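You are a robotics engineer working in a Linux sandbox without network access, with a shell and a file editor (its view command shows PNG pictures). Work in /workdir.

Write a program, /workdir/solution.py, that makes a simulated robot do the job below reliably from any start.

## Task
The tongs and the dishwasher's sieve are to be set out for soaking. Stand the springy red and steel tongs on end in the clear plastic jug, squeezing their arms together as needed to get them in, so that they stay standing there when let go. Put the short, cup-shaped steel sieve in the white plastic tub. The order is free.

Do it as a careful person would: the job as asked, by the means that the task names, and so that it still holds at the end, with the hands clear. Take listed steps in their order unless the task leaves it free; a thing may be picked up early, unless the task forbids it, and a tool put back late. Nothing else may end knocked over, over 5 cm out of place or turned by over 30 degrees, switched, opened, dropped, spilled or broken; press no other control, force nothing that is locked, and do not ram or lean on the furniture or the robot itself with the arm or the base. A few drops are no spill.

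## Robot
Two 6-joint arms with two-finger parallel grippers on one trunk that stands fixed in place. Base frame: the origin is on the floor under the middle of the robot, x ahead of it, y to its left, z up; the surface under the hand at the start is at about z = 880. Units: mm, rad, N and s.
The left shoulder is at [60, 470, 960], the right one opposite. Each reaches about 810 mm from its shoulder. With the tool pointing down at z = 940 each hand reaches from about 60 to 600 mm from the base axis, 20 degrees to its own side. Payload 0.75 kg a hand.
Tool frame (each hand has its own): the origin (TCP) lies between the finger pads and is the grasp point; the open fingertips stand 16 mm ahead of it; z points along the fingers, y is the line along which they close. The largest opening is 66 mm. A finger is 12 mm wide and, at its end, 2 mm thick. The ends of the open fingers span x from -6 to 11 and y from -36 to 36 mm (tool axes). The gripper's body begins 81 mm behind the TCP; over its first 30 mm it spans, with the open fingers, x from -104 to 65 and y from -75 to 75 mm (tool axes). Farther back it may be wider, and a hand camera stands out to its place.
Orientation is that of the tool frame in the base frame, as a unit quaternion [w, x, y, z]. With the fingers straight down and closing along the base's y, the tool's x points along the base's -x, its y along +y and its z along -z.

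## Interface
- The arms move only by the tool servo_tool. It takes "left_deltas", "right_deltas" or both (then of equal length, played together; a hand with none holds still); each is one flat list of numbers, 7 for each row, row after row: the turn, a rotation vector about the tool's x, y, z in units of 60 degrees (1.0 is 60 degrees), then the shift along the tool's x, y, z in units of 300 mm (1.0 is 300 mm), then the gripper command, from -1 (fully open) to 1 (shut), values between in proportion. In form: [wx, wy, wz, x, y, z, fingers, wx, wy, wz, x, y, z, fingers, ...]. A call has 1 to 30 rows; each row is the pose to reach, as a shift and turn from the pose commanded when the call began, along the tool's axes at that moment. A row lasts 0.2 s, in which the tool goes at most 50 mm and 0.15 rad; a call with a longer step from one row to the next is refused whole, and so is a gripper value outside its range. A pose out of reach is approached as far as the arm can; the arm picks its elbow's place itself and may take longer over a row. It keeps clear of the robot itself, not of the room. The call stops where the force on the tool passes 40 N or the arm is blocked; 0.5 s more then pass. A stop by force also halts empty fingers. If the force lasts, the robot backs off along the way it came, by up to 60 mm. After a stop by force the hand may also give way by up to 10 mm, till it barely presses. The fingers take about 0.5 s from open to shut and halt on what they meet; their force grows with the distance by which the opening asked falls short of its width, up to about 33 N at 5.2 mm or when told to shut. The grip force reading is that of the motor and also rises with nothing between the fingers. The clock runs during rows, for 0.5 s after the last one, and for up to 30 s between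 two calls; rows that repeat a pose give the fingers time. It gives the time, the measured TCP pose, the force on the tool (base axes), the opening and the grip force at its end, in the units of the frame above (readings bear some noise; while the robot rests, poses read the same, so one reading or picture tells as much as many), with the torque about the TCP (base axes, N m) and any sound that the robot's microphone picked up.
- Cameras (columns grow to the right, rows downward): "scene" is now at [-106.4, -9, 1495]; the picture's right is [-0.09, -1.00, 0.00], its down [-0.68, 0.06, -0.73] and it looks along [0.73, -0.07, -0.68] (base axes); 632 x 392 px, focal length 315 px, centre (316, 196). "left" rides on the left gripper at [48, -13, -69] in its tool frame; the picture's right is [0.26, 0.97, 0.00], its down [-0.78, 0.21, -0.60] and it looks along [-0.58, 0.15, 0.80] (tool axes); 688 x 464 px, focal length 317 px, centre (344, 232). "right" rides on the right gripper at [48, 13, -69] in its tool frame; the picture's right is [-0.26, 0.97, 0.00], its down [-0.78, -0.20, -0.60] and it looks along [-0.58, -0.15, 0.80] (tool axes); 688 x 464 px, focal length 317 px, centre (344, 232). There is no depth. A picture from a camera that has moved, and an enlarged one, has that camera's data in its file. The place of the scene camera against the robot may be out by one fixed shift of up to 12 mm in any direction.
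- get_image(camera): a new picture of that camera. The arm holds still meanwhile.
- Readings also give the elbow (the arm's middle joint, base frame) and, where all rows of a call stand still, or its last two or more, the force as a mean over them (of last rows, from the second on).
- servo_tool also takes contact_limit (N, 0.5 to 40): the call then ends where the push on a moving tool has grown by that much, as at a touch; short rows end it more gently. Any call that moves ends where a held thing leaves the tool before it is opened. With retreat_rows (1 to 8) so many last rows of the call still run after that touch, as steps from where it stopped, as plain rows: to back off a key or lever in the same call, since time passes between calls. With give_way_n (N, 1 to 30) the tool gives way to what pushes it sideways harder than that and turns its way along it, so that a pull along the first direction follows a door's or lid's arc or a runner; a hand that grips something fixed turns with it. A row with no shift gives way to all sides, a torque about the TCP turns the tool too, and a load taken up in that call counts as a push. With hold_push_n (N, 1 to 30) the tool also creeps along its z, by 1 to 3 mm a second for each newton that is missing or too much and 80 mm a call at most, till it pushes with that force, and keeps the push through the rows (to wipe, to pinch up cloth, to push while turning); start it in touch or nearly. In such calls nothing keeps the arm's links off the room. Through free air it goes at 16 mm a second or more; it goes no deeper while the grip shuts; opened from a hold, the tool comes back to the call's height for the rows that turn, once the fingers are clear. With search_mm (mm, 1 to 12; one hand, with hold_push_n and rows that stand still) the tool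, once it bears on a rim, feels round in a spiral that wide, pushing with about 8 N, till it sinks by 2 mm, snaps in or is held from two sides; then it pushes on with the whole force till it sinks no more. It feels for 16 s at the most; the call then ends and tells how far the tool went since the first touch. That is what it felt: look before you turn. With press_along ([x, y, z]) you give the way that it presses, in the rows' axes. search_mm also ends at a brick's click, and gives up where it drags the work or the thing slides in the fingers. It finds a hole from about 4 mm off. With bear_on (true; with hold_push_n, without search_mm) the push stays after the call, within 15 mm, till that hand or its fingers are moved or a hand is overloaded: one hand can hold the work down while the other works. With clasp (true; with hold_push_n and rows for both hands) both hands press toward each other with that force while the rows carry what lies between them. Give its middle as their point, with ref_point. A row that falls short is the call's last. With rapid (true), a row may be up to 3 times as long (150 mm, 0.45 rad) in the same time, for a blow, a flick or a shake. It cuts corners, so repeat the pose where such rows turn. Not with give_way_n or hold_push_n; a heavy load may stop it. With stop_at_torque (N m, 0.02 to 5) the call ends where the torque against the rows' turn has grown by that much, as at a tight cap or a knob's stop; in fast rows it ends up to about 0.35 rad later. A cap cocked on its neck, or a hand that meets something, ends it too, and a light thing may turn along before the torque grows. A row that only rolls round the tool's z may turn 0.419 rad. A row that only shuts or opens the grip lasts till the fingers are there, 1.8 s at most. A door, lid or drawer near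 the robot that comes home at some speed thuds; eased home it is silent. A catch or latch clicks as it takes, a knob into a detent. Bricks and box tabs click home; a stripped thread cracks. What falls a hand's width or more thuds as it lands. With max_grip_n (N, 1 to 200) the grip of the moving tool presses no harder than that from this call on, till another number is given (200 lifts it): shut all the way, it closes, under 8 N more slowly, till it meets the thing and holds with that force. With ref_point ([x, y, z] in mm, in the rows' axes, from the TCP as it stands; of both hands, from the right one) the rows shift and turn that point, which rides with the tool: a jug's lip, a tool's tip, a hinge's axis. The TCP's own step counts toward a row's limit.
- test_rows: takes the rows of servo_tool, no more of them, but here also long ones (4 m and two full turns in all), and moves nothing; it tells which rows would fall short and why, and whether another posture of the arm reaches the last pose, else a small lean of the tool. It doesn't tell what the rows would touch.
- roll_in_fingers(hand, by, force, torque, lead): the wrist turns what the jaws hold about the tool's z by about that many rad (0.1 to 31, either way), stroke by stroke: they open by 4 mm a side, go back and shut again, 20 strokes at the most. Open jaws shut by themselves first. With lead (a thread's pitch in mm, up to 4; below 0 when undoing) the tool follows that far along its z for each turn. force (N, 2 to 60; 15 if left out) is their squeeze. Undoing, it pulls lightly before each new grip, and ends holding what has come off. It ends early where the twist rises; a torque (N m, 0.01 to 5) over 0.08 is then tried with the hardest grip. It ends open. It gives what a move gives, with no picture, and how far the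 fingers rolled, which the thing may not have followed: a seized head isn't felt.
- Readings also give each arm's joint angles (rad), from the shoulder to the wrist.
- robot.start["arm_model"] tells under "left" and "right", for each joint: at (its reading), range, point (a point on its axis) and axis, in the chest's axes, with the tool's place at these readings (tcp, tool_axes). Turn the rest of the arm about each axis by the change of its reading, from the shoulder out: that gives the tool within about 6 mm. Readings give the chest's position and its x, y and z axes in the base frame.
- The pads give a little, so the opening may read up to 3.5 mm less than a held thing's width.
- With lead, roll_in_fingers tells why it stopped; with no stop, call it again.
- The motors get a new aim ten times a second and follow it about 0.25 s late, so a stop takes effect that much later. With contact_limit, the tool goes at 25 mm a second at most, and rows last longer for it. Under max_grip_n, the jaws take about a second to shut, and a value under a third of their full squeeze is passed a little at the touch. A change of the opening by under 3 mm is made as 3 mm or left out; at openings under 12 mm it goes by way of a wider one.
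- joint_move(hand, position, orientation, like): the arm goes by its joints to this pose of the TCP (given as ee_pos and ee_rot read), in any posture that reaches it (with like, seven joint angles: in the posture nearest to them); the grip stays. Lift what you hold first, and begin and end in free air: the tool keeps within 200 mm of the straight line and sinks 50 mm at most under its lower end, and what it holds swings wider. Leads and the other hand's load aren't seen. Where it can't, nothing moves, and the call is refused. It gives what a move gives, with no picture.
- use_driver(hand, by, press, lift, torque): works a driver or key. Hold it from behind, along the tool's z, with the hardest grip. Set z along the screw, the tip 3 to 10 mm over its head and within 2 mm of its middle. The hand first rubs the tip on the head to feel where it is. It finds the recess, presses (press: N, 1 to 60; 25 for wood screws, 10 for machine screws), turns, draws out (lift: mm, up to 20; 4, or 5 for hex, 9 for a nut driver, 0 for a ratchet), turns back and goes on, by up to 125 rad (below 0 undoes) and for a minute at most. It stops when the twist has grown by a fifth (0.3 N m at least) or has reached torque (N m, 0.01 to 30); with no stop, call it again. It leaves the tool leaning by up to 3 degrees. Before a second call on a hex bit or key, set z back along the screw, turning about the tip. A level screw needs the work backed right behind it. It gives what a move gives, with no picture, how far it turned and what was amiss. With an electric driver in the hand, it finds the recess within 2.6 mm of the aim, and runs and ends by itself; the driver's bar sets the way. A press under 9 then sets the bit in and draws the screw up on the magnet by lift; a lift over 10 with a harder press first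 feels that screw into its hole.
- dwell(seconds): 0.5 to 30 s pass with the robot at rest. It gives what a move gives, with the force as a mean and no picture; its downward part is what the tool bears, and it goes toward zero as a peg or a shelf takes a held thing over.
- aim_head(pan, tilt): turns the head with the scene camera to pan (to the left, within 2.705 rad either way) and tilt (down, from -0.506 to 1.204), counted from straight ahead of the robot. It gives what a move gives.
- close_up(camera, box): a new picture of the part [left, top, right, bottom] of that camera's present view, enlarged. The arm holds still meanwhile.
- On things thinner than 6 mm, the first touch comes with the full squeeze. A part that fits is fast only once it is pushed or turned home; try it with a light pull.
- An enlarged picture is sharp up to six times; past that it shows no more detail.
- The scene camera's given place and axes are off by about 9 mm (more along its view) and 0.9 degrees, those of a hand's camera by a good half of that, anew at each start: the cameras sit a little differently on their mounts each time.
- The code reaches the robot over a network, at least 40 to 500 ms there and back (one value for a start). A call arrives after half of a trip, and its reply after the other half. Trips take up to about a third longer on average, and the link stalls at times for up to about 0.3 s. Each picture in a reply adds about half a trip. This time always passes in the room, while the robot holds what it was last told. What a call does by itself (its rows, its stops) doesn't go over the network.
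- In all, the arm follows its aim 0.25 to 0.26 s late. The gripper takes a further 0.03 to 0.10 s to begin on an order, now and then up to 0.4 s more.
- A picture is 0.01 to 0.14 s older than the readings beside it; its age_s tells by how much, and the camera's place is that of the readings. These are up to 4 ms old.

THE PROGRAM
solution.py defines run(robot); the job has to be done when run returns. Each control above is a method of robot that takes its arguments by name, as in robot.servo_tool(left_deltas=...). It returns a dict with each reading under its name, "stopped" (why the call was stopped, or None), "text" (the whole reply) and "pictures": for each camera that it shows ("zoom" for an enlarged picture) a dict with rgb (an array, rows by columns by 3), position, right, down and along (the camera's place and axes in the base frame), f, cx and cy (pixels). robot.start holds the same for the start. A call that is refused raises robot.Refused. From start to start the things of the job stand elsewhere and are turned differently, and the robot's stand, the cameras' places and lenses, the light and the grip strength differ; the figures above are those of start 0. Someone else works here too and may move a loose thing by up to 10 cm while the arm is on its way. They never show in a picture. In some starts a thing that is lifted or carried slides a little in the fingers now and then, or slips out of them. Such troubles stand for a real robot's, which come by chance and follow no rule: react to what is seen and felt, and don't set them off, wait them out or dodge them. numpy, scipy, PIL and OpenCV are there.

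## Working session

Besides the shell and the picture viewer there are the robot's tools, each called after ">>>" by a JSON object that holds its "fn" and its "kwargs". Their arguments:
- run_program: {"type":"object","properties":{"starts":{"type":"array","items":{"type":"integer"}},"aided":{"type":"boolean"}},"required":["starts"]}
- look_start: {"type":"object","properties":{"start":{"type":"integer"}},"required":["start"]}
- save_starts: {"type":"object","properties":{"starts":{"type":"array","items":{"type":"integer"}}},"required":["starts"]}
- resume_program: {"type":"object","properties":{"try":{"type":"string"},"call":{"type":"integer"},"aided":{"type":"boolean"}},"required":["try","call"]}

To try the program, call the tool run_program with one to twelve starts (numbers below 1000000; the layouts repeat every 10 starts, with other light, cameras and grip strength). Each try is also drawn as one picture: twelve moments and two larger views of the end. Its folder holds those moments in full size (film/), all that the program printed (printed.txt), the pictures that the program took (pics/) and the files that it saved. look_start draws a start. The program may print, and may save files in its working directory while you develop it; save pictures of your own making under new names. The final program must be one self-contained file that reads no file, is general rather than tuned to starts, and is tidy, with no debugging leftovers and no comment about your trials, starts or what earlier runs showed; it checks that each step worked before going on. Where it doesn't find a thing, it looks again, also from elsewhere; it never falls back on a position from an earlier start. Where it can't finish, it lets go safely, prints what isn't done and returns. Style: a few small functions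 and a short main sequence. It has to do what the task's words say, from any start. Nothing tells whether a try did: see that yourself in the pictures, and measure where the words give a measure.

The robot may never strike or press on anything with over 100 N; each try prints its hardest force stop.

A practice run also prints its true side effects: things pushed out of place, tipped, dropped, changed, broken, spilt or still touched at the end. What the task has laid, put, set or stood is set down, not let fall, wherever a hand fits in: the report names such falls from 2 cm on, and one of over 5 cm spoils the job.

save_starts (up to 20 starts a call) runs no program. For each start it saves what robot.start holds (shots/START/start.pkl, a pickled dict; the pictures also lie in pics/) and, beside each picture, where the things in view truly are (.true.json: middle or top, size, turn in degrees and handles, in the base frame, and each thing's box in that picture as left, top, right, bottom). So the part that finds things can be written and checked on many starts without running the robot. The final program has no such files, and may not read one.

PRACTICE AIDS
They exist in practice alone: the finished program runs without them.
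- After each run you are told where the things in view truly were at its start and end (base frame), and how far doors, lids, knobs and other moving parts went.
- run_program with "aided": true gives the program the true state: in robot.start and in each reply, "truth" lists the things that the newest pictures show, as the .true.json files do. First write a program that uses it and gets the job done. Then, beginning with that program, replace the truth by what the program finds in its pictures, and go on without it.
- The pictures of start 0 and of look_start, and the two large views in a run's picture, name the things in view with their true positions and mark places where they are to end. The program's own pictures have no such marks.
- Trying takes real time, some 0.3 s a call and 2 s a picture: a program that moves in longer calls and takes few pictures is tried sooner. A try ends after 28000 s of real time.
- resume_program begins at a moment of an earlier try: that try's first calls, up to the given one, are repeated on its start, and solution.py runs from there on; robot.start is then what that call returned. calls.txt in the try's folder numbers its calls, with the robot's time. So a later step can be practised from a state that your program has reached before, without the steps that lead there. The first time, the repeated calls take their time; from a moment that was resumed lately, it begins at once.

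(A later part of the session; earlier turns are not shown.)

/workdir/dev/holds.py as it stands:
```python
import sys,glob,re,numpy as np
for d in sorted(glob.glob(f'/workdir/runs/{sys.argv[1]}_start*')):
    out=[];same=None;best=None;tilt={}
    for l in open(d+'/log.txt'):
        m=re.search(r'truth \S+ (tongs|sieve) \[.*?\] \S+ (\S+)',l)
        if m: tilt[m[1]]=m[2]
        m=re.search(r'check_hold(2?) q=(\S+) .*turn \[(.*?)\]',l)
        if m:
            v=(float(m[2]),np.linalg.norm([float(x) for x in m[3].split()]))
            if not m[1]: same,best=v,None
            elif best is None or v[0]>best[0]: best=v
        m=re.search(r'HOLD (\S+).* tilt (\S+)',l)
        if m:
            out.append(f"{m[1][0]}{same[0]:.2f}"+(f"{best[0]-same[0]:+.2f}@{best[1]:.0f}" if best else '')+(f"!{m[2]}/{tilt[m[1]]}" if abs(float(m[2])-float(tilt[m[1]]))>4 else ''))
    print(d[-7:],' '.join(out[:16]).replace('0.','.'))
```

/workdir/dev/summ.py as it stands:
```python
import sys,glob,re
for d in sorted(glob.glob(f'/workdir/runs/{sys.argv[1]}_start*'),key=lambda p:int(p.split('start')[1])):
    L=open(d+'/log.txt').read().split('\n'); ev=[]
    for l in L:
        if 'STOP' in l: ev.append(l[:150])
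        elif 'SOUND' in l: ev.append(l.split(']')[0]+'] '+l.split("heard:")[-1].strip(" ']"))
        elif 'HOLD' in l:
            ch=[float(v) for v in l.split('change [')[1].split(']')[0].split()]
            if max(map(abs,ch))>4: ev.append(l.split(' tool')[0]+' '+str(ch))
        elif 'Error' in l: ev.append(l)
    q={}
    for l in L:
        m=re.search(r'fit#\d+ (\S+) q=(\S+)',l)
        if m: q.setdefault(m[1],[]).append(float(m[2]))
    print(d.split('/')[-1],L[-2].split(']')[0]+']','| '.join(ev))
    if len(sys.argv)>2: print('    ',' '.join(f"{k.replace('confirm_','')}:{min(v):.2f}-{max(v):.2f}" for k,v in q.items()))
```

>>> {"fn": "run_program", "kwargs": {"starts": [40,41,42,43,44,45,46,48,49,35], "aided": true}}

```text
start 40: the program ran to its end; ended at 261 s after 167 calls; force stops 0; side effects: none; picture: runs/012_start40/film.png
truly, at the start (base frame, mm): serving tongs middle [336.0, 150.0, 877.0], turned -90.0 degrees; dosing jug middle [654.0, 56.0, 938.0], turned -144.0 degrees; tank sieve middle [441.0, 100.0, 912.0], turned 70.0 degrees; food tub middle [719.0, 227.0, 900.0], turned 177.0 degrees; tongs' arm middle [370.0, 150.0, 876.0], turned to -0.0 degrees (shut 0.0, open 15.0); fork drawer middle [396.0, -557.0, 737.0], slid to 0.0 (shut 0.0, open 368.0)
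truly, at the end (base frame, mm): serving tongs middle [661.0, 95.0, 989.0], turned -49.0 degrees; dosing jug middle [655.0, 55.0, 938.0], turned -144.0 degrees; tank sieve middle [717.0, 226.0, 916.0], turned 118.0 degrees; food tub middle [719.0, 227.0, 900.0], turned 177.0 degrees; fork drawer middle [396.0, -557.0, 737.0], slid to 0.0 (shut 0.0, open 368.0)
truly, parts that move: tongs' arm turns from 0 (shut) to 15 (open) degrees: -0 at the start, -0 to 15 on the way, 0.6 at the end; fork drawer slides from 0 (shut) to 368 (open) mm: 0 at the start, 0 to 0 on the way, 0 at the end; spray gun turns from -35 (shut) to 35 (open) degrees: 0 at the start, 0 to 0 on the way, 0 at the end; swivel spout turns from -50 (shut) to 4 (open) degrees: 0 at the start, 0 to 0 on the way, 0 at the end; cold tap head turns from 0 (shut) to 90 (open) degrees: 0 at the start, 0 to 0 on the way, 0 at the end; spray hose turns from -40 (shut) to 40 (open) degrees: 0 at the start, 0 to 0 on the way, 0 at the end
the hand camera does not find the sieve where expected
the arm stopped: stopped in row 9 (left hand): the held thing left the tool; the commanded pose is now the measured one

start 41: the program ran to its end; ended at 230 s after 106 calls; force stops 0; side effects: none; picture: runs/012_start41/film.png
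truly, at the start (base frame, mm): serving tongs middle [377.0, 37.0, 877.0], turned -95.0 degrees; dosing jug middle [543.0, -50.0, 938.0], turned -176.0 degrees; tank sieve middle [500.0, 91.0, 912.0], turned -107.0 degrees; food tub middle [704.0, 128.0, 900.0], turned 8.0 degrees; tongs' arm middle [411.0, 35.0, 876.0], turned to -0.0 degrees (shut 0.0, open 15.0)
truly, at the end (base frame, mm): serving tongs middle [548.0, -21.0, 988.0], turned -45.0 degrees; dosing jug middle [540.0, -47.0, 938.0], turned -179.0 degrees; tank sieve middle [700.0, 133.0, 916.0], turned -56.0 degrees; food tub middle [704.0, 128.0, 900.0], turned 8.0 degrees; spray gun trigger middle [745.0, 427.0, 1181.0], turned to -0.0 degrees (shut 0.0, open 7.0); spray gun middle [745.0, 397.0, 1162.0], turned to 0.0 degrees (shut -35.0, open 35.0); swivel spout middle [746.0, 480.0, 1167.0], turned to 0.0 degrees (shut -50.0, open 4.0)
truly, parts that move: tongs' arm turns from 0 (shut) to 15 (open) degrees: -0 at the start, -0 to 15 on the way, 1.5 at the end; spray gun turns from -35 (shut) to 35 (open) degrees: 0 at the start, 0 to 0 on the way, 0 at the end; spray gun trigger turns from 0 (shut) to 7 (open) degrees: -0 at the start, -0 to -0 on the way, -0 at the end; swivel spout turns from -50 (shut) to 4 (open) degrees: 0 at the start, 0 to 0 on the way, 0 at the end; cold tap head turns from 0 (shut) to 90 (open) degrees: 0 at the start, 0 to 0 on the way, 0 at the end; hot tap head turns from 0 (shut) to 90 (open) degrees: 0 at the start, 0 to 0 on the way, 0 at the end; spray hose turns from -40 (shut) to 40 (open) degrees: 0 at the start, 0 to 0 on the way, 0 at the end

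start 42: the program ran to its end; ended at 209 s after 109 calls; force stops 0; side effects: none; picture: runs/012_start42/film.png
truly, at the start (base frame, mm): serving tongs middle [339.0, 171.0, 877.0], turned -91.0 degrees; dosing jug middle [503.0, 65.0, 938.0], turned 65.0 degrees; tank sieve middle [513.0, 223.0, 912.0], turned -2.0 degrees; food tub middle [713.0, 181.0, 900.0], turned -1.0 degrees; tongs' arm middle [373.0, 171.0, 876.0], turned to -0.0 degrees (shut 0.0, open 15.0); fork drawer middle [396.0, -557.0, 737.0], slid to 0.0 (shut 0.0, open 368.0)
truly, at the end (base frame, mm): serving tongs middle [479.0, 72.0, 989.0], turned -30.0 degrees; dosing jug middle [504.0, 64.0, 938.0], turned 64.0 degrees; tank sieve middle [708.0, 180.0, 916.0], turned -20.0 degrees; food tub middle [713.0, 181.0, 900.0], turned -1.0 degrees; spray gun middle [745.0, 497.0, 1162.0], turned to 0.0 degrees (shut -35.0, open 35.0); fork drawer middle [396.0, -557.0, 737.0], slid to 0.0 (shut 0.0, open 368.0); spray gun trigger middle [745.0, 527.0, 1181.0], turned to -0.0 degrees (shut 0.0, open 7.0); tongs' arm middle [463.0, 44.0, 989.0], turned to 0.9 degrees (shut 0.0, open 15.0)
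truly, parts that move: tongs' arm turns from 0 (shut) to 15 (open) degrees: -0 at the start, -0 to 15 on the way, 0.9 at the end; fork drawer slides from 0 (shut) to 368 (open) mm: 0 at the start, 0 to 0 on the way, 0 at the end; spray gun turns from -35 (shut) to 35 (open) degrees: 0 at the start, 0 to 0 on the way, 0 at the end; spray gun trigger turns from 0 (shut) to 7 (open) degrees: -0 at the start, -0 to -0 on the way, -0 at the end; cold tap head turns from 0 (shut) to 90 (open) degrees: 0 at the start, 0 to 0 on the way, 0 at the end; hot tap head turns from 0 (shut) to 90 (open) degrees: 0 at the start, 0 to 0 on the way, 0 at the end

start 43: the program ran to its end; ended at 220 s after 111 calls; force stops 0; side effects: none; picture: runs/012_start43/film.png
truly, at the start (base frame, mm): serving tongs middle [336.0, 50.0, 877.0], turned -90.0 degrees; dosing jug middle [592.0, -48.0, 938.0], turned 12.0 degrees; tank sieve middle [431.0, 55.0, 912.0], turned -88.0 degrees; food tub middle [705.0, 110.0, 900.0], turned -2.0 degrees; tongs' arm middle [370.0, 50.0, 876.0], turned to -0.0 degrees (shut 0.0, open 15.0)
truly, at the end (base frame, mm): serving tongs middle [571.0, -22.0, 989.0], turned -65.0 degrees; dosing jug middle [592.0, -49.0, 938.0], turned 12.0 degrees; tank sieve middle [692.0, 113.0, 916.0], turned -32.0 degrees; food tub middle [705.0, 110.0, 900.0], turned -2.0 degrees; spray gun trigger middle [745.0, 427.0, 1181.0], turned to -0.0 degrees (shut 0.0, open 7.0); spray gun middle [745.0, 397.0, 1162.0], turned to 0.0 degrees (shut -35.0, open 35.0); swivel spout middle [746.0, 480.0, 1167.0], turned to 0.0 degrees (shut -50.0, open 4.0)
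truly, parts that move: tongs' arm turns from 0 (shut) to 15 (open) degrees: -0 at the start, -0 to 15 on the way, 0.7 at the end; spray gun turns from -35 (shut) to 35 (open) degrees: 0 at the start, 0 to 0 on the way, 0 at the end; swivel spout turns from -50 (shut) to 4 (open) degrees: 0 at the start, 0 to 0 on the way, 0 at the end; spout valve turns from 0 (shut) to 90 (open) degrees: 90 at the start, 90 to 90 on the way, 90 at the end; spray hose turns from -40 (shut) to 40 (open) degrees: 0 at the start, 0 to 0 on the way, 0 at the end; cold tap head turns from 0 (shut) to 90 (open) degrees: 0 at the start, 0 to 0 on the way, 0 at the end; spray gun trigger turns from 0 (shut) to 7 (open) degrees: -0 at the start, -0 to -0 on the way, -0 at the end

start 44: the program ran to its end; ended at 230 s after 113 calls; force stops 0; side effects: none; picture: runs/012_start44/film.png
truly, at the start (base frame, mm): serving tongs middle [336.0, 100.0, 877.0], turned -90.0 degrees; dosing jug middle [451.0, 48.0, 938.0], turned 174.0 degrees; tank sieve middle [477.0, 196.0, 912.0], turned -89.0 degrees; food tub middle [648.0, 115.0, 900.0], turned 114.0 degrees; tongs' arm middle [370.0, 100.0, 876.0], turned to -0.0 degrees (shut 0.0, open 15.0)
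truly, at the end (base frame, mm): serving tongs middle [452.0, 71.0, 989.0], turned -34.0 degrees; dosing jug middle [452.0, 47.0, 938.0], turned 174.0 degrees; tank sieve middle [653.0, 116.0, 916.0], turned -68.0 degrees; food tub middle [648.0, 115.0, 900.0], turned 114.0 degrees; tongs' arm middle [434.0, 44.0, 989.0], turned to 0.5 degrees (shut 0.0, open 15.0); spray gun middle [745.0, 447.0, 1162.0], turned to 0.0 degrees (shut -35.0, open 35.0); spray gun trigger middle [745.0, 477.0, 1181.0], turned to -0.0 degrees (shut 0.0, open 7.0); swivel spout middle [746.0, 530.0, 1167.0], turned to 0.0 degrees (shut -50.0, open 4.0)
truly, parts that move: tongs' arm turns from 0 (shut) to 15 (open) degrees: -0 at the start, -0 to 15 on the way, 0.5 at the end; spray gun turns from -35 (shut) to 35 (open) degrees: 0 at the start, 0 to 0 on the way, 0 at the end; spray gun trigger turns from 0 (shut) to 7 (open) degrees: -0 at the start, -0 to -0 on the way, -0 at the end; cold tap head turns from 0 (shut) to 90 (open) degrees: 0 at the start, 0 to 0 on the way, 0 at the end; swivel spout turns from -50 (shut) to 4 (open) degrees: 0 at the start, 0 to 0 on the way, 0 at the end

start 45: the program ran to its end; ended at 231 s after 108 calls; force stops 0; side effects: none; picture: runs/012_start45/film.png
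truly, at the start (base frame, mm): serving tongs middle [336.0, 150.0, 877.0], turned -90.0 degrees; dosing jug middle [462.0, 79.0, 938.0], turned 94.0 degrees; tank sieve middle [512.0, 243.0, 912.0], turned -32.0 degrees; food tub middle [713.0, 138.0, 900.0], turned 78.0 degrees; tongs' arm middle [370.0, 150.0, 876.0], turned to -0.0 degrees (shut 0.0, open 15.0); fork drawer middle [396.0, -557.0, 737.0], slid to 0.0 (shut 0.0, open 368.0)
truly, at the end (base frame, mm): serving tongs middle [447.0, 83.0, 988.0], turned -35.0 degrees; dosing jug middle [462.0, 78.0, 938.0], turned 94.0 degrees; tank sieve middle [705.0, 140.0, 916.0], turned -25.0 degrees; food tub middle [713.0, 138.0, 900.0], turned 78.0 degrees; tongs' arm middle [429.0, 57.0, 989.0], turned to 1.1 degrees (shut 0.0, open 15.0); spray gun middle [745.0, 497.0, 1162.0], turned to 0.0 degrees (shut -35.0, open 35.0); fork drawer middle [396.0, -557.0, 737.0], slid to 0.0 (shut 0.0, open 368.0); spray gun trigger middle [745.0, 527.0, 1181.0], turned to -0.0 degrees (shut 0.0, open 7.0)
truly, parts that move: tongs' arm turns from 0 (shut) to 15 (open) degrees: -0 at the start, -0 to 15 on the way, 1.1 at the end; fork drawer slides from 0 (shut) to 368 (open) mm: 0 at the start, 0 to 0 on the way, 0 at the end; spray gun turns from -35 (shut) to 35 (open) degrees: 0 at the start, 0 to 0 on the way, 0 at the end; swivel spout turns from -50 (shut) to 4 (open) degrees: 0 at the start, 0 to 0 on the way, 0 at the end; cold tap head turns from 0 (shut) to 90 (open) degrees: 0 at the start, 0 to 0 on the way, 0 at the end; spray gun trigger turns from 0 (shut) to 7 (open) degrees: -0 at the start, -0 to -0 on the way, -0 at the end

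start 46: the program ran to its end; ended at 192 s after 106 calls; force stops 0; side effects: none; picture: runs/012_start46/film.png
truly, at the start (base frame, mm): serving tongs middle [336.0, 50.0, 877.0], turned -90.0 degrees; dosing jug middle [560.0, -54.0, 938.0], turned -90.0 degrees; tank sieve middle [427.0, 21.0, 912.0], turned 53.0 degrees; food tub middle [667.0, 119.0, 900.0], turned -13.0 degrees; tongs' arm middle [370.0, 50.0, 876.0], turned to -0.0 degrees (shut 0.0, open 15.0)
truly, at the end (base frame, mm): serving tongs middle [560.0, -3.0, 989.0], turned -68.0 degrees; dosing jug middle [560.0, -55.0, 938.0], turned -90.0 degrees; tank sieve middle [668.0, 118.0, 916.0], turned 105.0 degrees; food tub middle [667.0, 119.0, 900.0], turned -13.0 degrees; spray gun trigger middle [745.0, 427.0, 1181.0], turned to -0.0 degrees (shut 0.0, open 7.0); spray gun middle [745.0, 397.0, 1162.0], turned to 0.0 degrees (shut -35.0, open 35.0); swivel spout middle [746.0, 480.0, 1167.0], turned to 0.0 degrees (shut -50.0, open 4.0)
truly, parts that move: tongs' arm turns from 0 (shut) to 15 (open) degrees: -0 at the start, -0 to 15 on the way, -0 at the end; spray gun turns from -35 (shut) to 35 (open) degrees: 0 at the start, 0 to 0 on the way, 0 at the end; spray gun trigger turns from 0 (shut) to 7 (open) degrees: -0 at the start, -0 to -0 on the way, -0 at the end; swivel spout turns from -50 (shut) to 4 (open) degrees: 0 at the start, 0 to 0 on the way, 0 at the end; spray hose turns from -40 (shut) to 40 (open) degrees: 0 at the start, 0 to 0 on the way, 0 at the end; cold tap head turns from 0 (shut) to 90 (open) degrees: 0 at the start, 0 to 0 on the way, 0 at the end

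start 48: the program ran to its end; ended at 263 s after 152 calls; force stops 0; side effects: none; picture: runs/012_start48/film.png
truly, at the start (base frame, mm): serving tongs middle [336.0, 50.0, 877.0], turned -90.0 degrees; dosing jug middle [650.0, -43.0, 938.0], turned 32.0 degrees; tank sieve middle [448.0, 42.0, 912.0], turned 177.0 degrees; food tub middle [719.0, 134.0, 900.0], turned 0.0 degrees; swivel spout middle [746.0, 480.0, 1167.0], turned to 0.0 degrees (shut -50.0, open 4.0); spray gun trigger middle [745.0, 427.0, 1181.0], turned to -0.0 degrees (shut 0.0, open 7.0)
truly, at the end (base frame, mm): serving tongs middle [634.0, -22.0, 990.0], turned -62.0 degrees; dosing jug middle [650.0, -43.0, 938.0], turned 32.0 degrees; tank sieve middle [710.0, 139.0, 916.0], turned 177.0 degrees; food tub middle [719.0, 134.0, 900.0], turned 0.0 degrees; spray gun trigger middle [745.0, 427.0, 1181.0], turned to -0.0 degrees (shut 0.0, open 7.0); spray gun middle [745.0, 397.0, 1162.0], turned to 0.0 degrees (shut -35.0, open 35.0)
truly, parts that move: swivel spout turns from -50 (shut) to 4 (open) degrees: 0 at the start, 0 to 0 on the way, 0 at the end; spray gun trigger turns from 0 (shut) to 7 (open) degrees: -0 at the start, -0 to -0 on the way, -0 at the end; spray gun turns from -35 (shut) to 35 (open) degrees: 0 at the start, 0 to 0 on the way, 0 at the end; tongs' arm turns from 0 (shut) to 15 (open) degrees: -0 at the start, -0 to 15 on the way, 0 at the end; cold tap head turns from 0 (shut) to 90 (open) degrees: 0 at the start, 0 to 0 on the way, 0 at the end; spout valve turns from 0 (shut) to 90 (open) degrees: 90 at the start, 90 to 90 on the way, 90 at the end; hot tap head turns from 0 (shut) to 90 (open) degrees: 0 at the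 start, 0 to 0 on the way, 0 at the end; spray hose turns from -40 (shut) to 40 (open) degrees: 0 at the start, 0 to 0 on the way, 0 at the end
someone has moved the tongs

start 49: the program ran to its end; ended at 252 s after 129 calls; force stops 0; side effects: none; picture: runs/012_start49/film.png
truly, at the start (base frame, mm): serving tongs middle [336.0, 150.0, 877.0], turned -90.0 degrees; dosing jug middle [522.0, 51.0, 938.0], turned -100.0 degrees; tank sieve middle [419.0, 207.0, 912.0], turned 92.0 degrees; food tub middle [730.0, 173.0, 900.0], turned -87.0 degrees; tongs' arm middle [370.0, 150.0, 876.0], turned to -0.0 degrees (shut 0.0, open 15.0); fork drawer middle [396.0, -557.0, 737.0], slid to 0.0 (shut 0.0, open 368.0)
truly, at the end (base frame, mm): serving tongs middle [505.0, 93.0, 989.0], turned -28.0 degrees; dosing jug middle [522.0, 51.0, 938.0], turned -100.0 degrees; tank sieve middle [717.0, 176.0, 916.0], turned 118.0 degrees; food tub middle [730.0, 173.0, 900.0], turned -87.0 degrees; fork drawer middle [396.0, -557.0, 737.0], slid to 0.0 (shut 0.0, open 368.0); tongs' arm middle [491.0, 65.0, 989.0], turned to 1.1 degrees (shut 0.0, open 15.0); spray gun middle [745.0, 497.0, 1162.0], turned to 0.0 degrees (shut -35.0, open 35.0)
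truly, parts that move: tongs' arm turns from 0 (shut) to 15 (open) degrees: -0 at the start, -0 to 15 on the way, 1.1 at the end; fork drawer slides from 0 (shut) to 368 (open) mm: 0 at the start, 0 to 0 on the way, 0 at the end; spray gun turns from -35 (shut) to 35 (open) degrees: 0 at the start, 0 to 0 on the way, 0 at the end; spray gun trigger turns from 0 (shut) to 7 (open) degrees: -0 at the start, -0 to -0 on the way, -0 at the end; swivel spout turns from -50 (shut) to 4 (open) degrees: 0 at the start, 0 to 0 on the way, 0 at the end; cold tap head turns from 0 (shut) to 90 (open) degrees: 0 at the start, 0 to 0 on the way, 0 at the end; spout valve turns from 0 (shut) to 90 (open) degrees: 90 at the start, 90 to 90 on the way, 90 at the end; hot tap head turns from 0 (shut) to 90 (open) degrees: 0 at the start, 0 to 0 on the way, 0 at the end
the arm stopped: stopped in row 8 (left hand): the held thing left the tool; the commanded pose is now the measured one

start 35: the program ran to its end; ended at 204 s after 118 calls; force stops 0; side effects: none; picture: runs/012_start35/film.png
truly, at the start (base frame, mm): serving tongs middle [336.0, 150.0, 877.0], turned -90.0 degrees; dosing jug middle [462.0, 79.0, 938.0], turned 94.0 degrees; tank sieve middle [512.0, 243.0, 912.0], turned -32.0 degrees; food tub middle [713.0, 138.0, 900.0], turned 78.0 degrees; tongs' arm middle [370.0, 150.0, 876.0], turned to -0.0 degrees (shut 0.0, open 15.0); fork drawer middle [396.0, -557.0, 737.0], slid to 0.0 (shut 0.0, open 368.0)
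truly, at the end (base frame, mm): serving tongs middle [535.0, 86.0, 988.0], turned -36.0 degrees; dosing jug middle [549.0, 82.0, 938.0], turned 96.0 degrees; tank sieve middle [709.0, 138.0, 916.0], turned -30.0 degrees; food tub middle [713.0, 138.0, 900.0], turned 78.0 degrees; fork drawer middle [396.0, -557.0, 737.0], slid to 0.0 (shut 0.0, open 368.0); spray gun middle [745.0, 497.0, 1162.0], turned to 0.0 degrees (shut -35.0, open 35.0); spray gun trigger middle [745.0, 527.0, 1181.0], turned to -0.0 degrees (shut 0.0, open 7.0)
truly, parts that move: tongs' arm turns from 0 (shut) to 15 (open) degrees: -0 at the start, -0 to 15 on the way, 1.4 at the end; fork drawer slides from 0 (shut) to 368 (open) mm: 0 at the start, 0 to 0 on the way, 0 at the end; spray gun turns from -35 (shut) to 35 (open) degrees: 0 at the start, 0 to 0 on the way, 0 at the end; spray gun trigger turns from 0 (shut) to 7 (open) degrees: -0 at the start, -0 to -0 on the way, -0 at the end
```

```bash
cd /workdir; cat > dev/f.sh <<'E'
grep -v '^\[[0-9]*\] \(adjust\|fit#[0-9]* check_hold2\)' /workdir/runs/$1_start$2/log.txt | cut -c1-${5:-150} | awk -F'[][]' -v a=$3 -v b=$4 '$2>=a && $2<=b'
E
python3 dev/summ.py 012 | cut -c1-260; python3 dev/holds.py 012; for d in runs/012_*; do echo ${d: -2} $(grep -h PLACE $d/log.txt | sed 's/.*PLACE//; s/0\././g; s/ //g'); done
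```

```text
012_start35 [195] [105] HOLD sieve [-1.1, 6.7, 4.3]| [146] thud
012_start40 [253] [160] STOP call 105 stopped in row 9 (left hand): the held thing left the tool; the commanded pose is now the measured one [0.3, -1.5, -1.2] [0.609, 0| [196] thud
012_start41 [224] [104] HOLD sieve [-4.3, -7.2, -1.5]| [164] thud| [168] HOLD tongs [0.2, 33.8, 2.3]
012_start42 [198] [105] HOLD sieve [-0.6, -4.5, 0.5]| [145] thud
012_start43 [210] [155] thud
012_start44 [218] [108] HOLD sieve [-6.4, -0.8, -0.0]| [162] thud
012_start45 [218] [160] thud
012_start46 [185] [136] thud
012_start48 [253] [190] thud
012_start49 [242] [153] STOP call 82 stopped in row 8 (left hand): the held thing left the tool; the commanded pose is now the measured one [-0.5, -0.3, 0.0] [0.607, 0.| [188] thud
start35 s.64+.07@7!0/5 s.53+.12@5!13/18 s.54+.12@4!10/15 s.49+.15@8 t.82 t.53+.19@2 t.58-.08@17 t.57+.02@8
start40 s.61+.00@2 s.60+.03@1 s.53+.03@2 s.65-.01@2 t.68-.01@1 t.77 t.71+.01@1 t.66-.02@1
start41 s.56+.15@9!8/3 s.57+.08@5 s.57+.10@7 s.64+.02@2 t.11+.60@34 t.38+.09@30 t.41-.01@34 t.36+.00@31
start42 s.40+.06@2 s.58+.09@5 s.51+.16@5 s.81 t.86 t.67+.00@1 t.62+.02@1 t.59+.00@1
start43 s.74+.02@4 s.67-.02@3 s.59+.02@3 s.68+.07@5 t.74+.00@1 t.79 t.73+.02@1 t.71+.02@0
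start44 s.61+.06@9 s.46+.15@6 s.59+.03@2 s.55+.06@2!2/7 t.72+.07@1 t.55+.09@1 t.54+.02@1 t.57+.00@0
start45 s.78 s.67+.01@1 s.67-.01@2 s.73+.00@2 t.78 t.66-.03@4 t.62+.05@1 t.65+.05@1
start46 s.71+.05@6 s.62+.03@10 s.69+.05@8 s.69+.06@5 t.72+.09@0 t.81 t.81 t.79
start48 s.31+.01@2 s.27+.01@2 s.30+.04@3 s.33+.06@4 t.72+.04@2 t.70+.14@3 t.80 t.72+.02@1
start49 s.71+.04@3 s.63+.00@1 s.55+.08@4 s.65+.06@6 t.76 t.67+.02@2 t.55+.00@0 t.50-.08@22
35 [(.79,.72),(.78,.63)] [(.6,.53),(.74,.6)] [(.81,.77),(.95,.83)] [(.77,.73),(.95,.82)]
40 [(.91,.9),(.71,.51)] [(.81,.79),(.6,.39)] [(.79,.79),(.93,.83)] [(.75,.72),(.93,.83)] [(.8,.79),(.9,.84)] [(.76,.72),(.9,.84)]
41 [(.86,.81),(.77,.5)] [(.76,.73),(.73,.34)] [(.8,.77),(.9,.78)] [(.73,.7),(.93,.76)]
42 [(.11,.08),(.82,.66)] [(.11,.08),(.73,.55)] [(.79,.78),(.87,.8)] [(.75,.71),(.88,.82)]
43 [(.87,.8),(.77,.67)] [(.69,.57),(.7,.64)] [(.77,.76),(.95,.76)] [(.73,.71),(.97,.73)]
44 [(.87,.83),(.77,.5)] [(.66,.61),(.73,-.04)] [(.79,.61),(.9,.79)] [(.74,.54),(.88,.78)]
45 [(.85,.77),(.74,.62)] [(.63,.59),(.63,.37)] [(.79,.78),(.86,.78)] [(.75,.72),(.87,.78)]
46 [(.93,.87),(.72,.52)] [(.84,.78),(.63,.47)] [(.8,.79),(.93,.8)] [(.73,.59),(.93,.73)]
48 [(.03,.03),(.74,.57)] [(.02,.02),(.59,.47)] [(.77,.1),(.9,-.06)] [(.77,.75),(.91,.72)] [(.7,.69),(.9,.68)]
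49 [(.91,.84),(.7,.5)] [(.77,.7),(.73,.52)] [(.79,.76),(.97,.9)] [(.75,.71),(.97,.9)] [(.79,.77),(.97,.83)] [(.75,.72),(.97,.89)]
```

```bash
cd /workdir; ls; ls dev; wc -l dev/main.py; sed -n 1,400p dev/main.py
```

```text
dev
pics
runs
shots
solution.py
start0
a.png
b.png
base.py
build.sh
cal1.pkl
cal1.py
dbg.py
f.sh
fing.py
fr.pkl
holds.py
kin1.pkl
kin1.py
kin2.py
m0.png
m1.png
main.py
main_009.py
mont.py
qs.py
shape.py
summ.py
t_f.py
t_f2.py
t_find.py
t_h.py
t_m.py
t_p.py
t_s.py
t_st.py
t_v.py
util.py
vis.py
865 dev/main.py
"""Sets the sieve in the tub and stands the tongs in the jug, with the left arm.

Things are found by laying their outlines on the edges in the pictures. The same outlines, seen by the scene
camera and the hand camera, calibrate the cameras and the joints. Lengths are in mm, poses are 4 x 4 matrices.
"""
from collections import namedtuple
from contextlib import suppress
from itertools import chain

import cv2
import numpy as np
from numpy.linalg import inv, norm
from scipy.optimize import least_squares
from scipy.spatial.transform import Rotation

BOARD = 868.0  # height of the drainboard
FLOOR = 4.0  # of the jug and the tub, above the drainboard
OPEN, BACK = 66.0, 80.0  # the fingers' widest opening, and how far the hand stands back from a grasp
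SEEN, SURE = .5, .75  # shares of its outline that fit, where a thing counts as seen and as surely seen
X, Y, Z = np.eye(3)
rng = np.random.default_rng(0)


class Setback(Exception):
    """A step did not go as planned, so the things have to be looked at anew."""


# ---------------------------------------------------------------- geometry

def frame(shift=(0, 0, 0), turn=(0, 0, 0)):
    """Poses from shifts and rotation vectors (one or many)."""
    shift, turn = np.broadcast_arrays(np.asarray(shift, float), np.asarray(turn, float))
    pose = np.zeros(shift.shape[:-1] + (4, 4))
    pose[..., :3, :3] = Rotation.from_rotvec(turn.reshape(-1, 3).copy()).as_matrix().reshape(shift.shape + (3,))
    pose[..., :3, 3], pose[..., 3, 3] = shift, 1
    return pose


def nudge(x):
    return frame(x[..., :3], x[..., 3:])


def slide(axis, length):
    return frame(np.multiply.outer(length, axis))


def spin(axis, angle):
    return frame(turn=np.multiply.outer(angle, axis))


def apply(pose, points):
    return points[..., :3] @ np.swapaxes(pose[..., :3, :3], -1, -2) + pose[..., None, :3, 3]


def turn_of(pose):
    return Rotation.from_matrix(pose[..., :3, :3]).as_rotvec()


def gap(a, b):
    """Distance and angle between poses."""
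    return norm(a[..., :3, 3] - b[..., :3, 3], axis=-1), norm(turn_of(inv(a) @ b), axis=-1)


def optimise(score, size, rounds=12, count=1200):
    """Cross-entropy search for the best x, beginning with a standard normal spread."""
    mean, root = np.zeros(size), np.eye(size)
    for step in range(rounds):
        x = mean + rng.normal(size=(count * (1 if step else 4), size)) @ root.T
        best = x[np.argsort(-score(x))[:max(count // 30, 2 * size)]]
        mean = best.mean(0)
        root = np.linalg.cholesky(.85 * np.cov(best.T) + .15 * root @ root.T)
    return best[0]


# ---------------------------------------------------------------- shapes
# An outline lists points with their tangents, in the thing's own frame, as seen from the place `eye`.
# A point with no tangent stands for a spot of red.

def line(a, b, n):
    a, b = np.array(a, float), np.array(b, float)
    return np.c_[a + np.outer((np.arange(n) + .5) / n, b - a), np.tile((b - a) / norm(b - a), (n, 1))]


def arc(r, z, middle, half, n, x=0, y=0):
    a = middle + half * (2 * np.arange(n) + 1 - n) / n
    return np.c_[x + r * np.cos(a), y + r * np.sin(a), np.full(n, z), -np.sin(a), np.cos(a), np.zeros(n)]


def flanks(eye, r0, z0, r1, z1, n):
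    r = r0 + (r1 - r0) * (eye[2] - z0) / (z1 - z0)
    half = np.arccos(np.clip(r / np.hypot(*eye[:2]), -1, 1))
    ends = np.exp(1j * (np.arctan2(eye[1], eye[0]) + np.array([-half, half])))
    return [line([r0 * e.real, r0 * e.imag, z0], [r1 * e.real, r1 * e.imag, z1], n) for e in ends]


def wire(eye, r, corners):
    edges = []
    for a, b in zip(np.array(corners), np.array(corners[1:])):
        side = np.cross(b - a, eye - a)
        edges += [line(a + s * side / norm(side), b + s * side / norm(side), int(norm(b - a) / 5)) for s in (r, -r)]
    return edges


def rounded(a, b, r, z):
    corners = [arc(r, z, np.arctan2(t, s), np.pi / 4, 5, s * (a - r), t * (b - r)) for s in (1, -1) for t in (1, -1)]
    return (corners + [line([s, r - b, z], [s, b - r, z], 8) for s in (a, -a)]
            + [line([r - a, s, z], [a - r, s, z], 8) for s in (b, -b)])


def cup_outline(eye):
    near = np.arctan2(eye[1], eye[0])
    return [arc(38, 60, 0, np.pi, 56), arc(35, 3.5, near, 1.1, 16), *flanks(eye, 38.5, 14, 38.5, 58, 8)]


def bail_outline(eye):
    return wire(eye, 2.1, [[x, 0, z] for x, z in ((-37.5, 60), (-33.5, 79), (-26, 85), (26, 85), (33.5, 79), (37.5, 60))])


def jug_outline(eye):
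    near = np.arctan2(eye[1], eye[0])
    return [arc(55, 140, 0, np.pi, 48), arc(48, 0, near, 1.4, 16), arc(46.3, 3, near + np.pi, 1.2, 16),
            *flanks(eye, 48, 0, 55, 140, 16)]


def handle_outline(eye):
    return wire(eye, 4.5, [[x, 0, z] for x, z in ((58, 120), (78, 119), (87, 109), (86, 54), (79, 45), (58, 40))])


def tub_outline(eye):
    return rounded(88, 81, 32, 64) + rounded(75, 68.3, 20, 65)


def tongs_outline(eye, spread=.12):
    edges = [arc(7.4, 20, 0, np.pi, 12)]
    for side in (1, -1):
        def at(x, z, out=0):
            return [x, side * (5 + spread * x + out), z]
        edges += [line(at(12, z), at(237, z), 18) for z in (1, 17.5)] + [line(at(237, 2), at(237, 16), 5)]
        if side * eye[1] - spread * eye[0] > .2 * norm(eye - at(87, 9)):  # the red pad faces the eye
            edges += [line(at(x, 2, 2), at(x, 16, 2), 3) for x in (37, 137)]
            edges += [line(at(40, z, 2), at(134, z, 2), 15) * [1, 1, 1, 0, 0, 0] for z in (6, 9.5, 13)]
    return edges


def finger_outline(eye):
    return [line([a, s * 33, 16.7], [x, s * y, z], n) for s in (1, -1)
            for a, x, y, z, n in ((9.4, -1, 33, 16.7, 8), (-1, -13.2, 35.7, -23.3, 14), (9.4, 14.2, 42.2, -6, 14))]


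# body: the main outline; extra: the part that tells how a round body is turned; yaws: the turns to search;
# middle: the point to look at; solids: upright boxes as (x, half length, half width, corner radius, wall, foot, top).
Shape = namedtuple("Shape", "body extra yaws middle solids")
SHAPES = {
    "sieve": Shape(cup_outline, bail_outline, [0], (0, 0, 45), [(0, 39, 39, 39, 78, 0, 60), (0, 36, 3, 3, 6, 60, 89)]),
    "tub": Shape(tub_outline, None, range(0, 180, 6), (0, 0, 40), [(0, 88, 81, 30, 16, 0, 65)]),
    "jug": Shape(jug_outline, handle_outline, [0], (0, 0, 70), [(-3, 59, 56, 55, 8, 0, 140), (70, 23, 6, 6, 12, 35, 126)]),
    "tongs": Shape(tongs_outline, None, range(0, 360, 3), (115, 0, 9),
                   [(50, 58, 16, 8, 32, 0, 20), (165, 73, 32, 8, 64, 0, 18)]),
}


def whole(name):
    shape = SHAPES[name]
    return (lambda eye: shape.body(eye) + shape.extra(eye)) if name == "sieve" else shape.body


def middle(name, pose):
    return apply(pose, np.array([SHAPES[name].middle]))[..., 0, :]


# ---------------------------------------------------------------- finding things in pictures

class View:
    """A picture as a field of edge directions and of redness, with its camera."""

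    def __init__(self, picture):
        self.given = np.eye(4)
        self.given[:3] = np.transpose([picture[key] for key in ("right", "down", "along", "position")])
        self.camera, self.joints, self.size = self.given, None, np.array(picture["rgb"].shape[1::-1])
        self.f, self.centre = picture["f"], np.array([picture["cx"], picture["cy"]])
        light = cv2.GaussianBlur(np.log(picture["rgb"].astype(np.float32) + 40), (0, 0), 1.0)
        gx, gy = cv2.Sobel(light, -1, 1, 0), cv2.Sobel(light, -1, 0, 1)
        energy = (gx * gx + gy * gy).sum(2)
        scale = cv2.dilate(energy, np.ones((5, 5))) + 6 * np.median(energy) + 1e-4
        red = light[..., 0] - light[..., 1]
        red = np.clip(2 * (red - np.median(red) - .1), 0, .4)
        self.field = np.dstack([(gy * gy - gx * gx).sum(2) / scale, -2 * (gx * gy).sum(2) / scale, red])
        self.clear, self.blurred = np.ones_like(red), {}

    def shade(self, balls):
        """Leaves out the parts of the picture that these balls hide."""
        for x, y, z, r in carried(inv(self.camera), balls):
            if z > 3 * r:
                u, v = self.centre + self.f * np.array([x, y]) / z
                cv2.circle(self.clear, (int(u), int(v)), int(self.f * r / z) + 5, 0, -1)
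        self.field *= self.clear[..., None]
        return self

    def outline(self, shape, pose):
        return np.vstack(shape((inv(pose) @ self.camera)[:3, 3]))

    def project(self, edges, poses):
        """Pixels (u, v) and directions (du, dv) of the edges, one row for each pose."""
        to_camera, edges = (inv(self.camera) @ poses).reshape(-1, 4, 4), edges.T
        x, y, z = (to_camera[:, i, :3] @ edges[:3] + to_camera[:, i, 3:] for i in range(3))
        dx, dy, dz = (to_camera[:, i, :3] @ edges[3:] for i in range(3))
        x, y = x / np.maximum(z, 1), y / np.maximum(z, 1)
        du, dv = dx - x * dz, dy - y * dz
        length = np.sqrt(du * du + dv * dv) + 1e-9
        return self.centre[0] + self.f * x, self.centre[1] + self.f * y, du / length, dv / length

    def response(self, u, v, du, dv, blur=1.0):
        """Near 1 where the picture has an edge of that direction, about 0 in clutter and on plain ground."""
        blur = 2 ** (round(2 * np.log2(np.clip(blur, .7, 16))) / 2)
        if blur not in self.blurred:
            self.blurred[blur] = cv2.GaussianBlur(self.field, (0, 0), blur) * np.float32(np.hypot(1, blur / 1.3))
        seen = cv2.remap(self.blurred[blur], np.float32(u - .5), np.float32(v - .5), cv2.INTER_LINEAR)
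        return seen[..., 0] * (du * du - dv * dv) + seen[..., 1] * 2 * du * dv + seen[..., 2] * (1 - du * du - dv * dv)

    def cover(self, edges, poses, blur=1.0):
        """How much of an outline lies on edges of the picture, however faint: 1 is all of it."""
        return np.minimum(4 * self.response(*self.project(edges, poses), blur), 1).mean(1)

    def shown(self, shape, pose):
        """The share of the outline that is in plain view."""
        pixels = np.float32(self.project(self.outline(shape, pose), pose)[:2])
        return cv2.remap(self.clear, *pixels, cv2.INTER_NEAREST).mean()

    def match(self, shape, pose, blur=1.0):
        """The cover of the part of the outline that is in plain view."""
        return self.cover(self.outline(shape, pose), pose, blur)[0] / max(self.shown(shape, pose), .4)

    def trace(self, shape, pose):
        """The outline's points that have an edge close by, with that edge's pixels and normals."""
        edges = self.outline(shape, pose)
        u, v, du, dv = (row[0] for row in self.project(edges, pose))
        steps = np.arange(-3, 3.1, .25)
        strength = self.response(u + np.outer(steps, dv), v - np.outer(steps, du), du, dv, .7)
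        step, found = steps[strength.argmax(0)], strength.max(0) > .3
        return edges[found], np.array([u + step * dv, v - step * du, dv, -du])[:, found]


def fit(shape, views, pose, spread, depth=0, pivot=None, count=1000):
    """The pose near this one at which the outline fits the views best, and how well it fits.

    spread tells how far the thing may be shifted and turned, along and about the axes of pivot (or its own),
    and depth how far it may be shifted along the first view's line of sight.
    """
    pivot = pose if pivot is None else pivot
    ray = pivot[:3, 3] - views[0].camera[:3, 3]

    def placed(x):
        return slide(ray / norm(ray), depth * x[..., 6]) @ pivot @ nudge(x[..., :6] * spread) @ (inv(pivot) @ pose)

    def score(x):
        total, poses = -.004 * (x * x).sum(1), placed(x)
        for view in views:
            u, v, du, dv = view.project(view.outline(shape, placed(x.mean(0))), poses)
            scatter = np.median(np.hypot(u[:60].std(0), v[:60].std(0)))
            total += view.response(u, v, du, dv, .22 * scatter).mean(1) / len(views)
        return total

    best = placed(optimise(score, 7, 14, count))
    return best, np.mean([view.match(shape, best) for view in views])


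def lying(name):
    """Rows of like poses of a thing that lies flat, all over the drainboard."""
    ys, xs = np.meshgrid(np.arange(-110, 370, 4.), np.arange(310, 790, 4.), indexing="ij")
    spots = frame(np.stack([xs, ys, np.full_like(xs, BOARD)], -1)).reshape(4, -1, 4, 4)
    for yaw in np.radians(SHAPES[name].yaws):
        yield from spots @ (spin(Z, yaw) @ slide(-X, SHAPES[name].middle[0]))


def tips_down(lean, twist):
    """The tongs on their tips at the origin, leaning toward -x."""
    return pointing(0, lean, twist) @ spin((X + Z) / np.sqrt(2), np.pi) @ frame([-237, 0, -9])


def standing(jug):
    """Rows of like poses of the tongs as they may lean in the jug."""
    grid = np.meshgrid(np.arange(0, .3, .075), np.arange(.15, .47, .04), [-6, 0, 6], [-8, 0, 8])
    turn, lean, x, y = (values.ravel() for values in grid)
    for twist in np.arange(0, 6.3, .35):
        row = spin(Z, turn) @ frame(np.c_[140 * np.tan(lean) - 42 + x, y, FLOOR + 9 * lean]) @ tips_down(lean, twist)
        yield from frame(jug[:3, 3]) @ spin(Z, np.arange(0, 6.3, .3)[:, None]) @ row


def search(name, view, rows, depth, keep=8):
    """Those of the poses at which the picture may show this thing, fitted, the likeliest first."""
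    shape, poses, scores, found = SHAPES[name], [], [], []
    for row in rows:
        score = view.cover(view.outline(shape.body, row[len(row) // 2])[::2], row, 2)
        best = np.argsort(-score)[:200]
        poses.append(row[best])
        scores.append(score[best])
    poses, scores = np.vstack(poses), np.concatenate(scores)
    for _ in range(keep):
        guess = poses[scores.argmax()]
        scores[norm(middle(name, poses) - middle(name, guess), axis=1) < 20] = -1
        tip = .005 if is_flat(guess) else .04
        found.append(fit(shape.body, [view], guess, [4, 4, 1, 2 * tip, tip, 0 if shape.extra else .03], depth, count=400))
    return sorted(found, key=lambda f: -f[1])


def refine(name, views, pose, spread, depth=0):
    """Fits a thing closely; a round one is also turned until its bail or handle fits."""
    shape = SHAPES[name]
    if shape.extra is None:
        return fit(shape.body, views, pose, spread, depth)
    pose, _ = fit(shape.body, views, pose, np.multiply(spread, [1, 1, 1, 1, 1, 0]), depth)
    turned = pose @ spin(Z, np.radians(np.arange(0, 360, 2)))
    pose = max(turned, key=lambda p: sum(view.match(shape.extra, p, 1.4) for view in views))
    return pose, np.mean([view.match(whole(name), pose) for view in views])


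# ---------------------------------------------------------------- the arm's geometry

SHOULDER = np.array([60.0, 470.0, 960.0])
UPPER, FORE, HAND, CRANK = np.hypot(300, 60), 300.0, 199.7, np.arctan2(60, 300)
MOUNT = frame([47.8, -12.7, -68.2], Rotation.from_matrix(
    [[.256, -.776, -.577], [.967, .205, .153], [0, -.597, .802]]).as_rotvec())  # the hand camera on the tool
LOW = np.array([-2.9, -1.7, CRANK + .3, -2.85, .26, -2.85])  # joint ranges, short of a straight elbow or wrist
HIGH = np.array([2.9, 1.15, 2.7, 2.85, 2.05, 2.85])


def forward(q):
    """The tool's pose at these joint angles."""
    q = np.moveaxis(q, -1, 0)
    return (frame(SHOULDER) @ spin(-Z, q[0]) @ spin(Y, q[1] + CRANK) @ slide(Z, UPPER) @ spin(Y, q[2] - CRANK)
            @ slide(Z, FORE) @ spin(-Z, q[3]) @ spin(Y, q[4]) @ spin(-Z, q[5]) @ slide(Z, HAND))


def inverse(tool):
    """The joint angles for this pose; out of reach the elbow comes out straight."""
    x, y, z = np.moveaxis(tool[..., :3, 3] - HAND * tool[..., :3, 2] - SHOULDER, -1, 0)
    bend = np.arccos(np.clip((x * x + y * y + z * z - UPPER ** 2 - FORE ** 2) / (2 * UPPER * FORE), -1, 1))
    pan = -np.arctan2(y, x)
    lift = np.arctan2(np.hypot(x, y), z) - np.arctan2(FORE * np.sin(bend), UPPER + FORE * np.cos(bend))
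    w = spin(Y, -lift - bend) @ spin(Z, pan) @ tool
    return np.stack([pan, lift - CRANK, bend + CRANK, -np.arctan2(w[..., 1, 2], w[..., 0, 2]),
                     np.arccos(np.clip(w[..., 2, 2], -1, 1)), -np.arctan2(w[..., 2, 1], -w[..., 2, 0])], -1)


def pointing(azimuth, tilt, roll=0.0):
    """The tool tilted from straight down toward this azimuth, and rolled about its own axis."""
    return spin(Z, azimuth) @ spin(Y, np.pi - tilt) @ spin(Z, roll)


def bearing(pose):
    return np.arctan2(pose[1, 3] - SHOULDER[1], pose[0, 3] - SHOULDER[0])


def hand_balls(width):
    """The gripper as balls (x, y, z, radius); those of its body include a margin."""
    fingers = [(3.5 + i * (3 + .14 * s), j * (width / 2 + 2 + .22 * s), 16.7 - s, 2 + .16 * s)
               for s in (2, 12, 25, 42, 62) for i in (1, -1) for j in (1, -1)]
    fingers += [(8, j * (width / 2 + .009 * s * s), 16.7 - s, .19 * s) for s in (35, 46, 54, 61) for j in (1, -1)]
    rail = [(x, y, -98, 33) for x in (-12, 12) for y in (-56, 0, 56)]
    return np.array(fingers + rail + [(53, -14, -75, 26), (-82, 0, -122, 48), (0, 0, -135, 52), (0, 0, -195, 57)])


def carried(pose, balls):
    return np.c_[apply(pose, balls), balls[:, 3]]


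def clearance(tools, balls, things):
    """For each tool pose, the least distance of the balls from the things and the drainboard."""
    points = apply(tools, balls)
    room = points[..., 2] - BOARD + 3
    for name, pose in things.items():
        x, y, z = np.moveaxis(apply(inv(pose), points), -1, 0)
        for centre, a, b, r, wall, foot, top in SHAPES[name].solids:
            u, v = abs(x - centre) - a + r, abs(y) - b + r
            aside = np.hypot(np.maximum(u, 0), np.maximum(v, 0)) + np.minimum(np.maximum(u, v), 0) - r
            aside, above = abs(aside + wall / 2) - wall / 2, np.maximum(z - top, foot - z)
            outside = np.hypot(np.maximum(aside, 0), np.maximum(above, 0))
            room = np.minimum(room, outside + np.minimum(np.maximum(aside, above), 0))
    return (room - balls[:, 3]).min(-1)


def crowding(room, wanted):
    """A cost that grows as the room falls short of what is wanted."""
    return (np.maximum(wanted - room, 0) / 6) ** 2 + np.maximum(-3 - room, 0) ** 2 / 2


def strain(q):
    """A cost that grows near the ends of the joints' ranges, and is huge beyond them."""
    slack = np.minimum(q - LOW, HIGH - q).min(-1)
    stretch = np.maximum(CRANK + .75 - q[..., 2], 0)  # a stretched arm takes its own friction for a push
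    return 15 * np.maximum(.2 - slack, 0) ** 2 + 25 * stretch ** 2 + (slack < 0) * (100 - 100 * slack)


# ---------------------------------------------------------------- cameras and calibration

class Eyes:
    """Takes pictures, and keeps the errors of the joints, the hand camera and the scene camera."""
    DOUBT = np.array([.02, .025, .03, .045, .05, .08, 4, 4, 6, .008, .008, .008, 9, 9, 11, .011, .011, .011])

    def __init__(self, robot):
```

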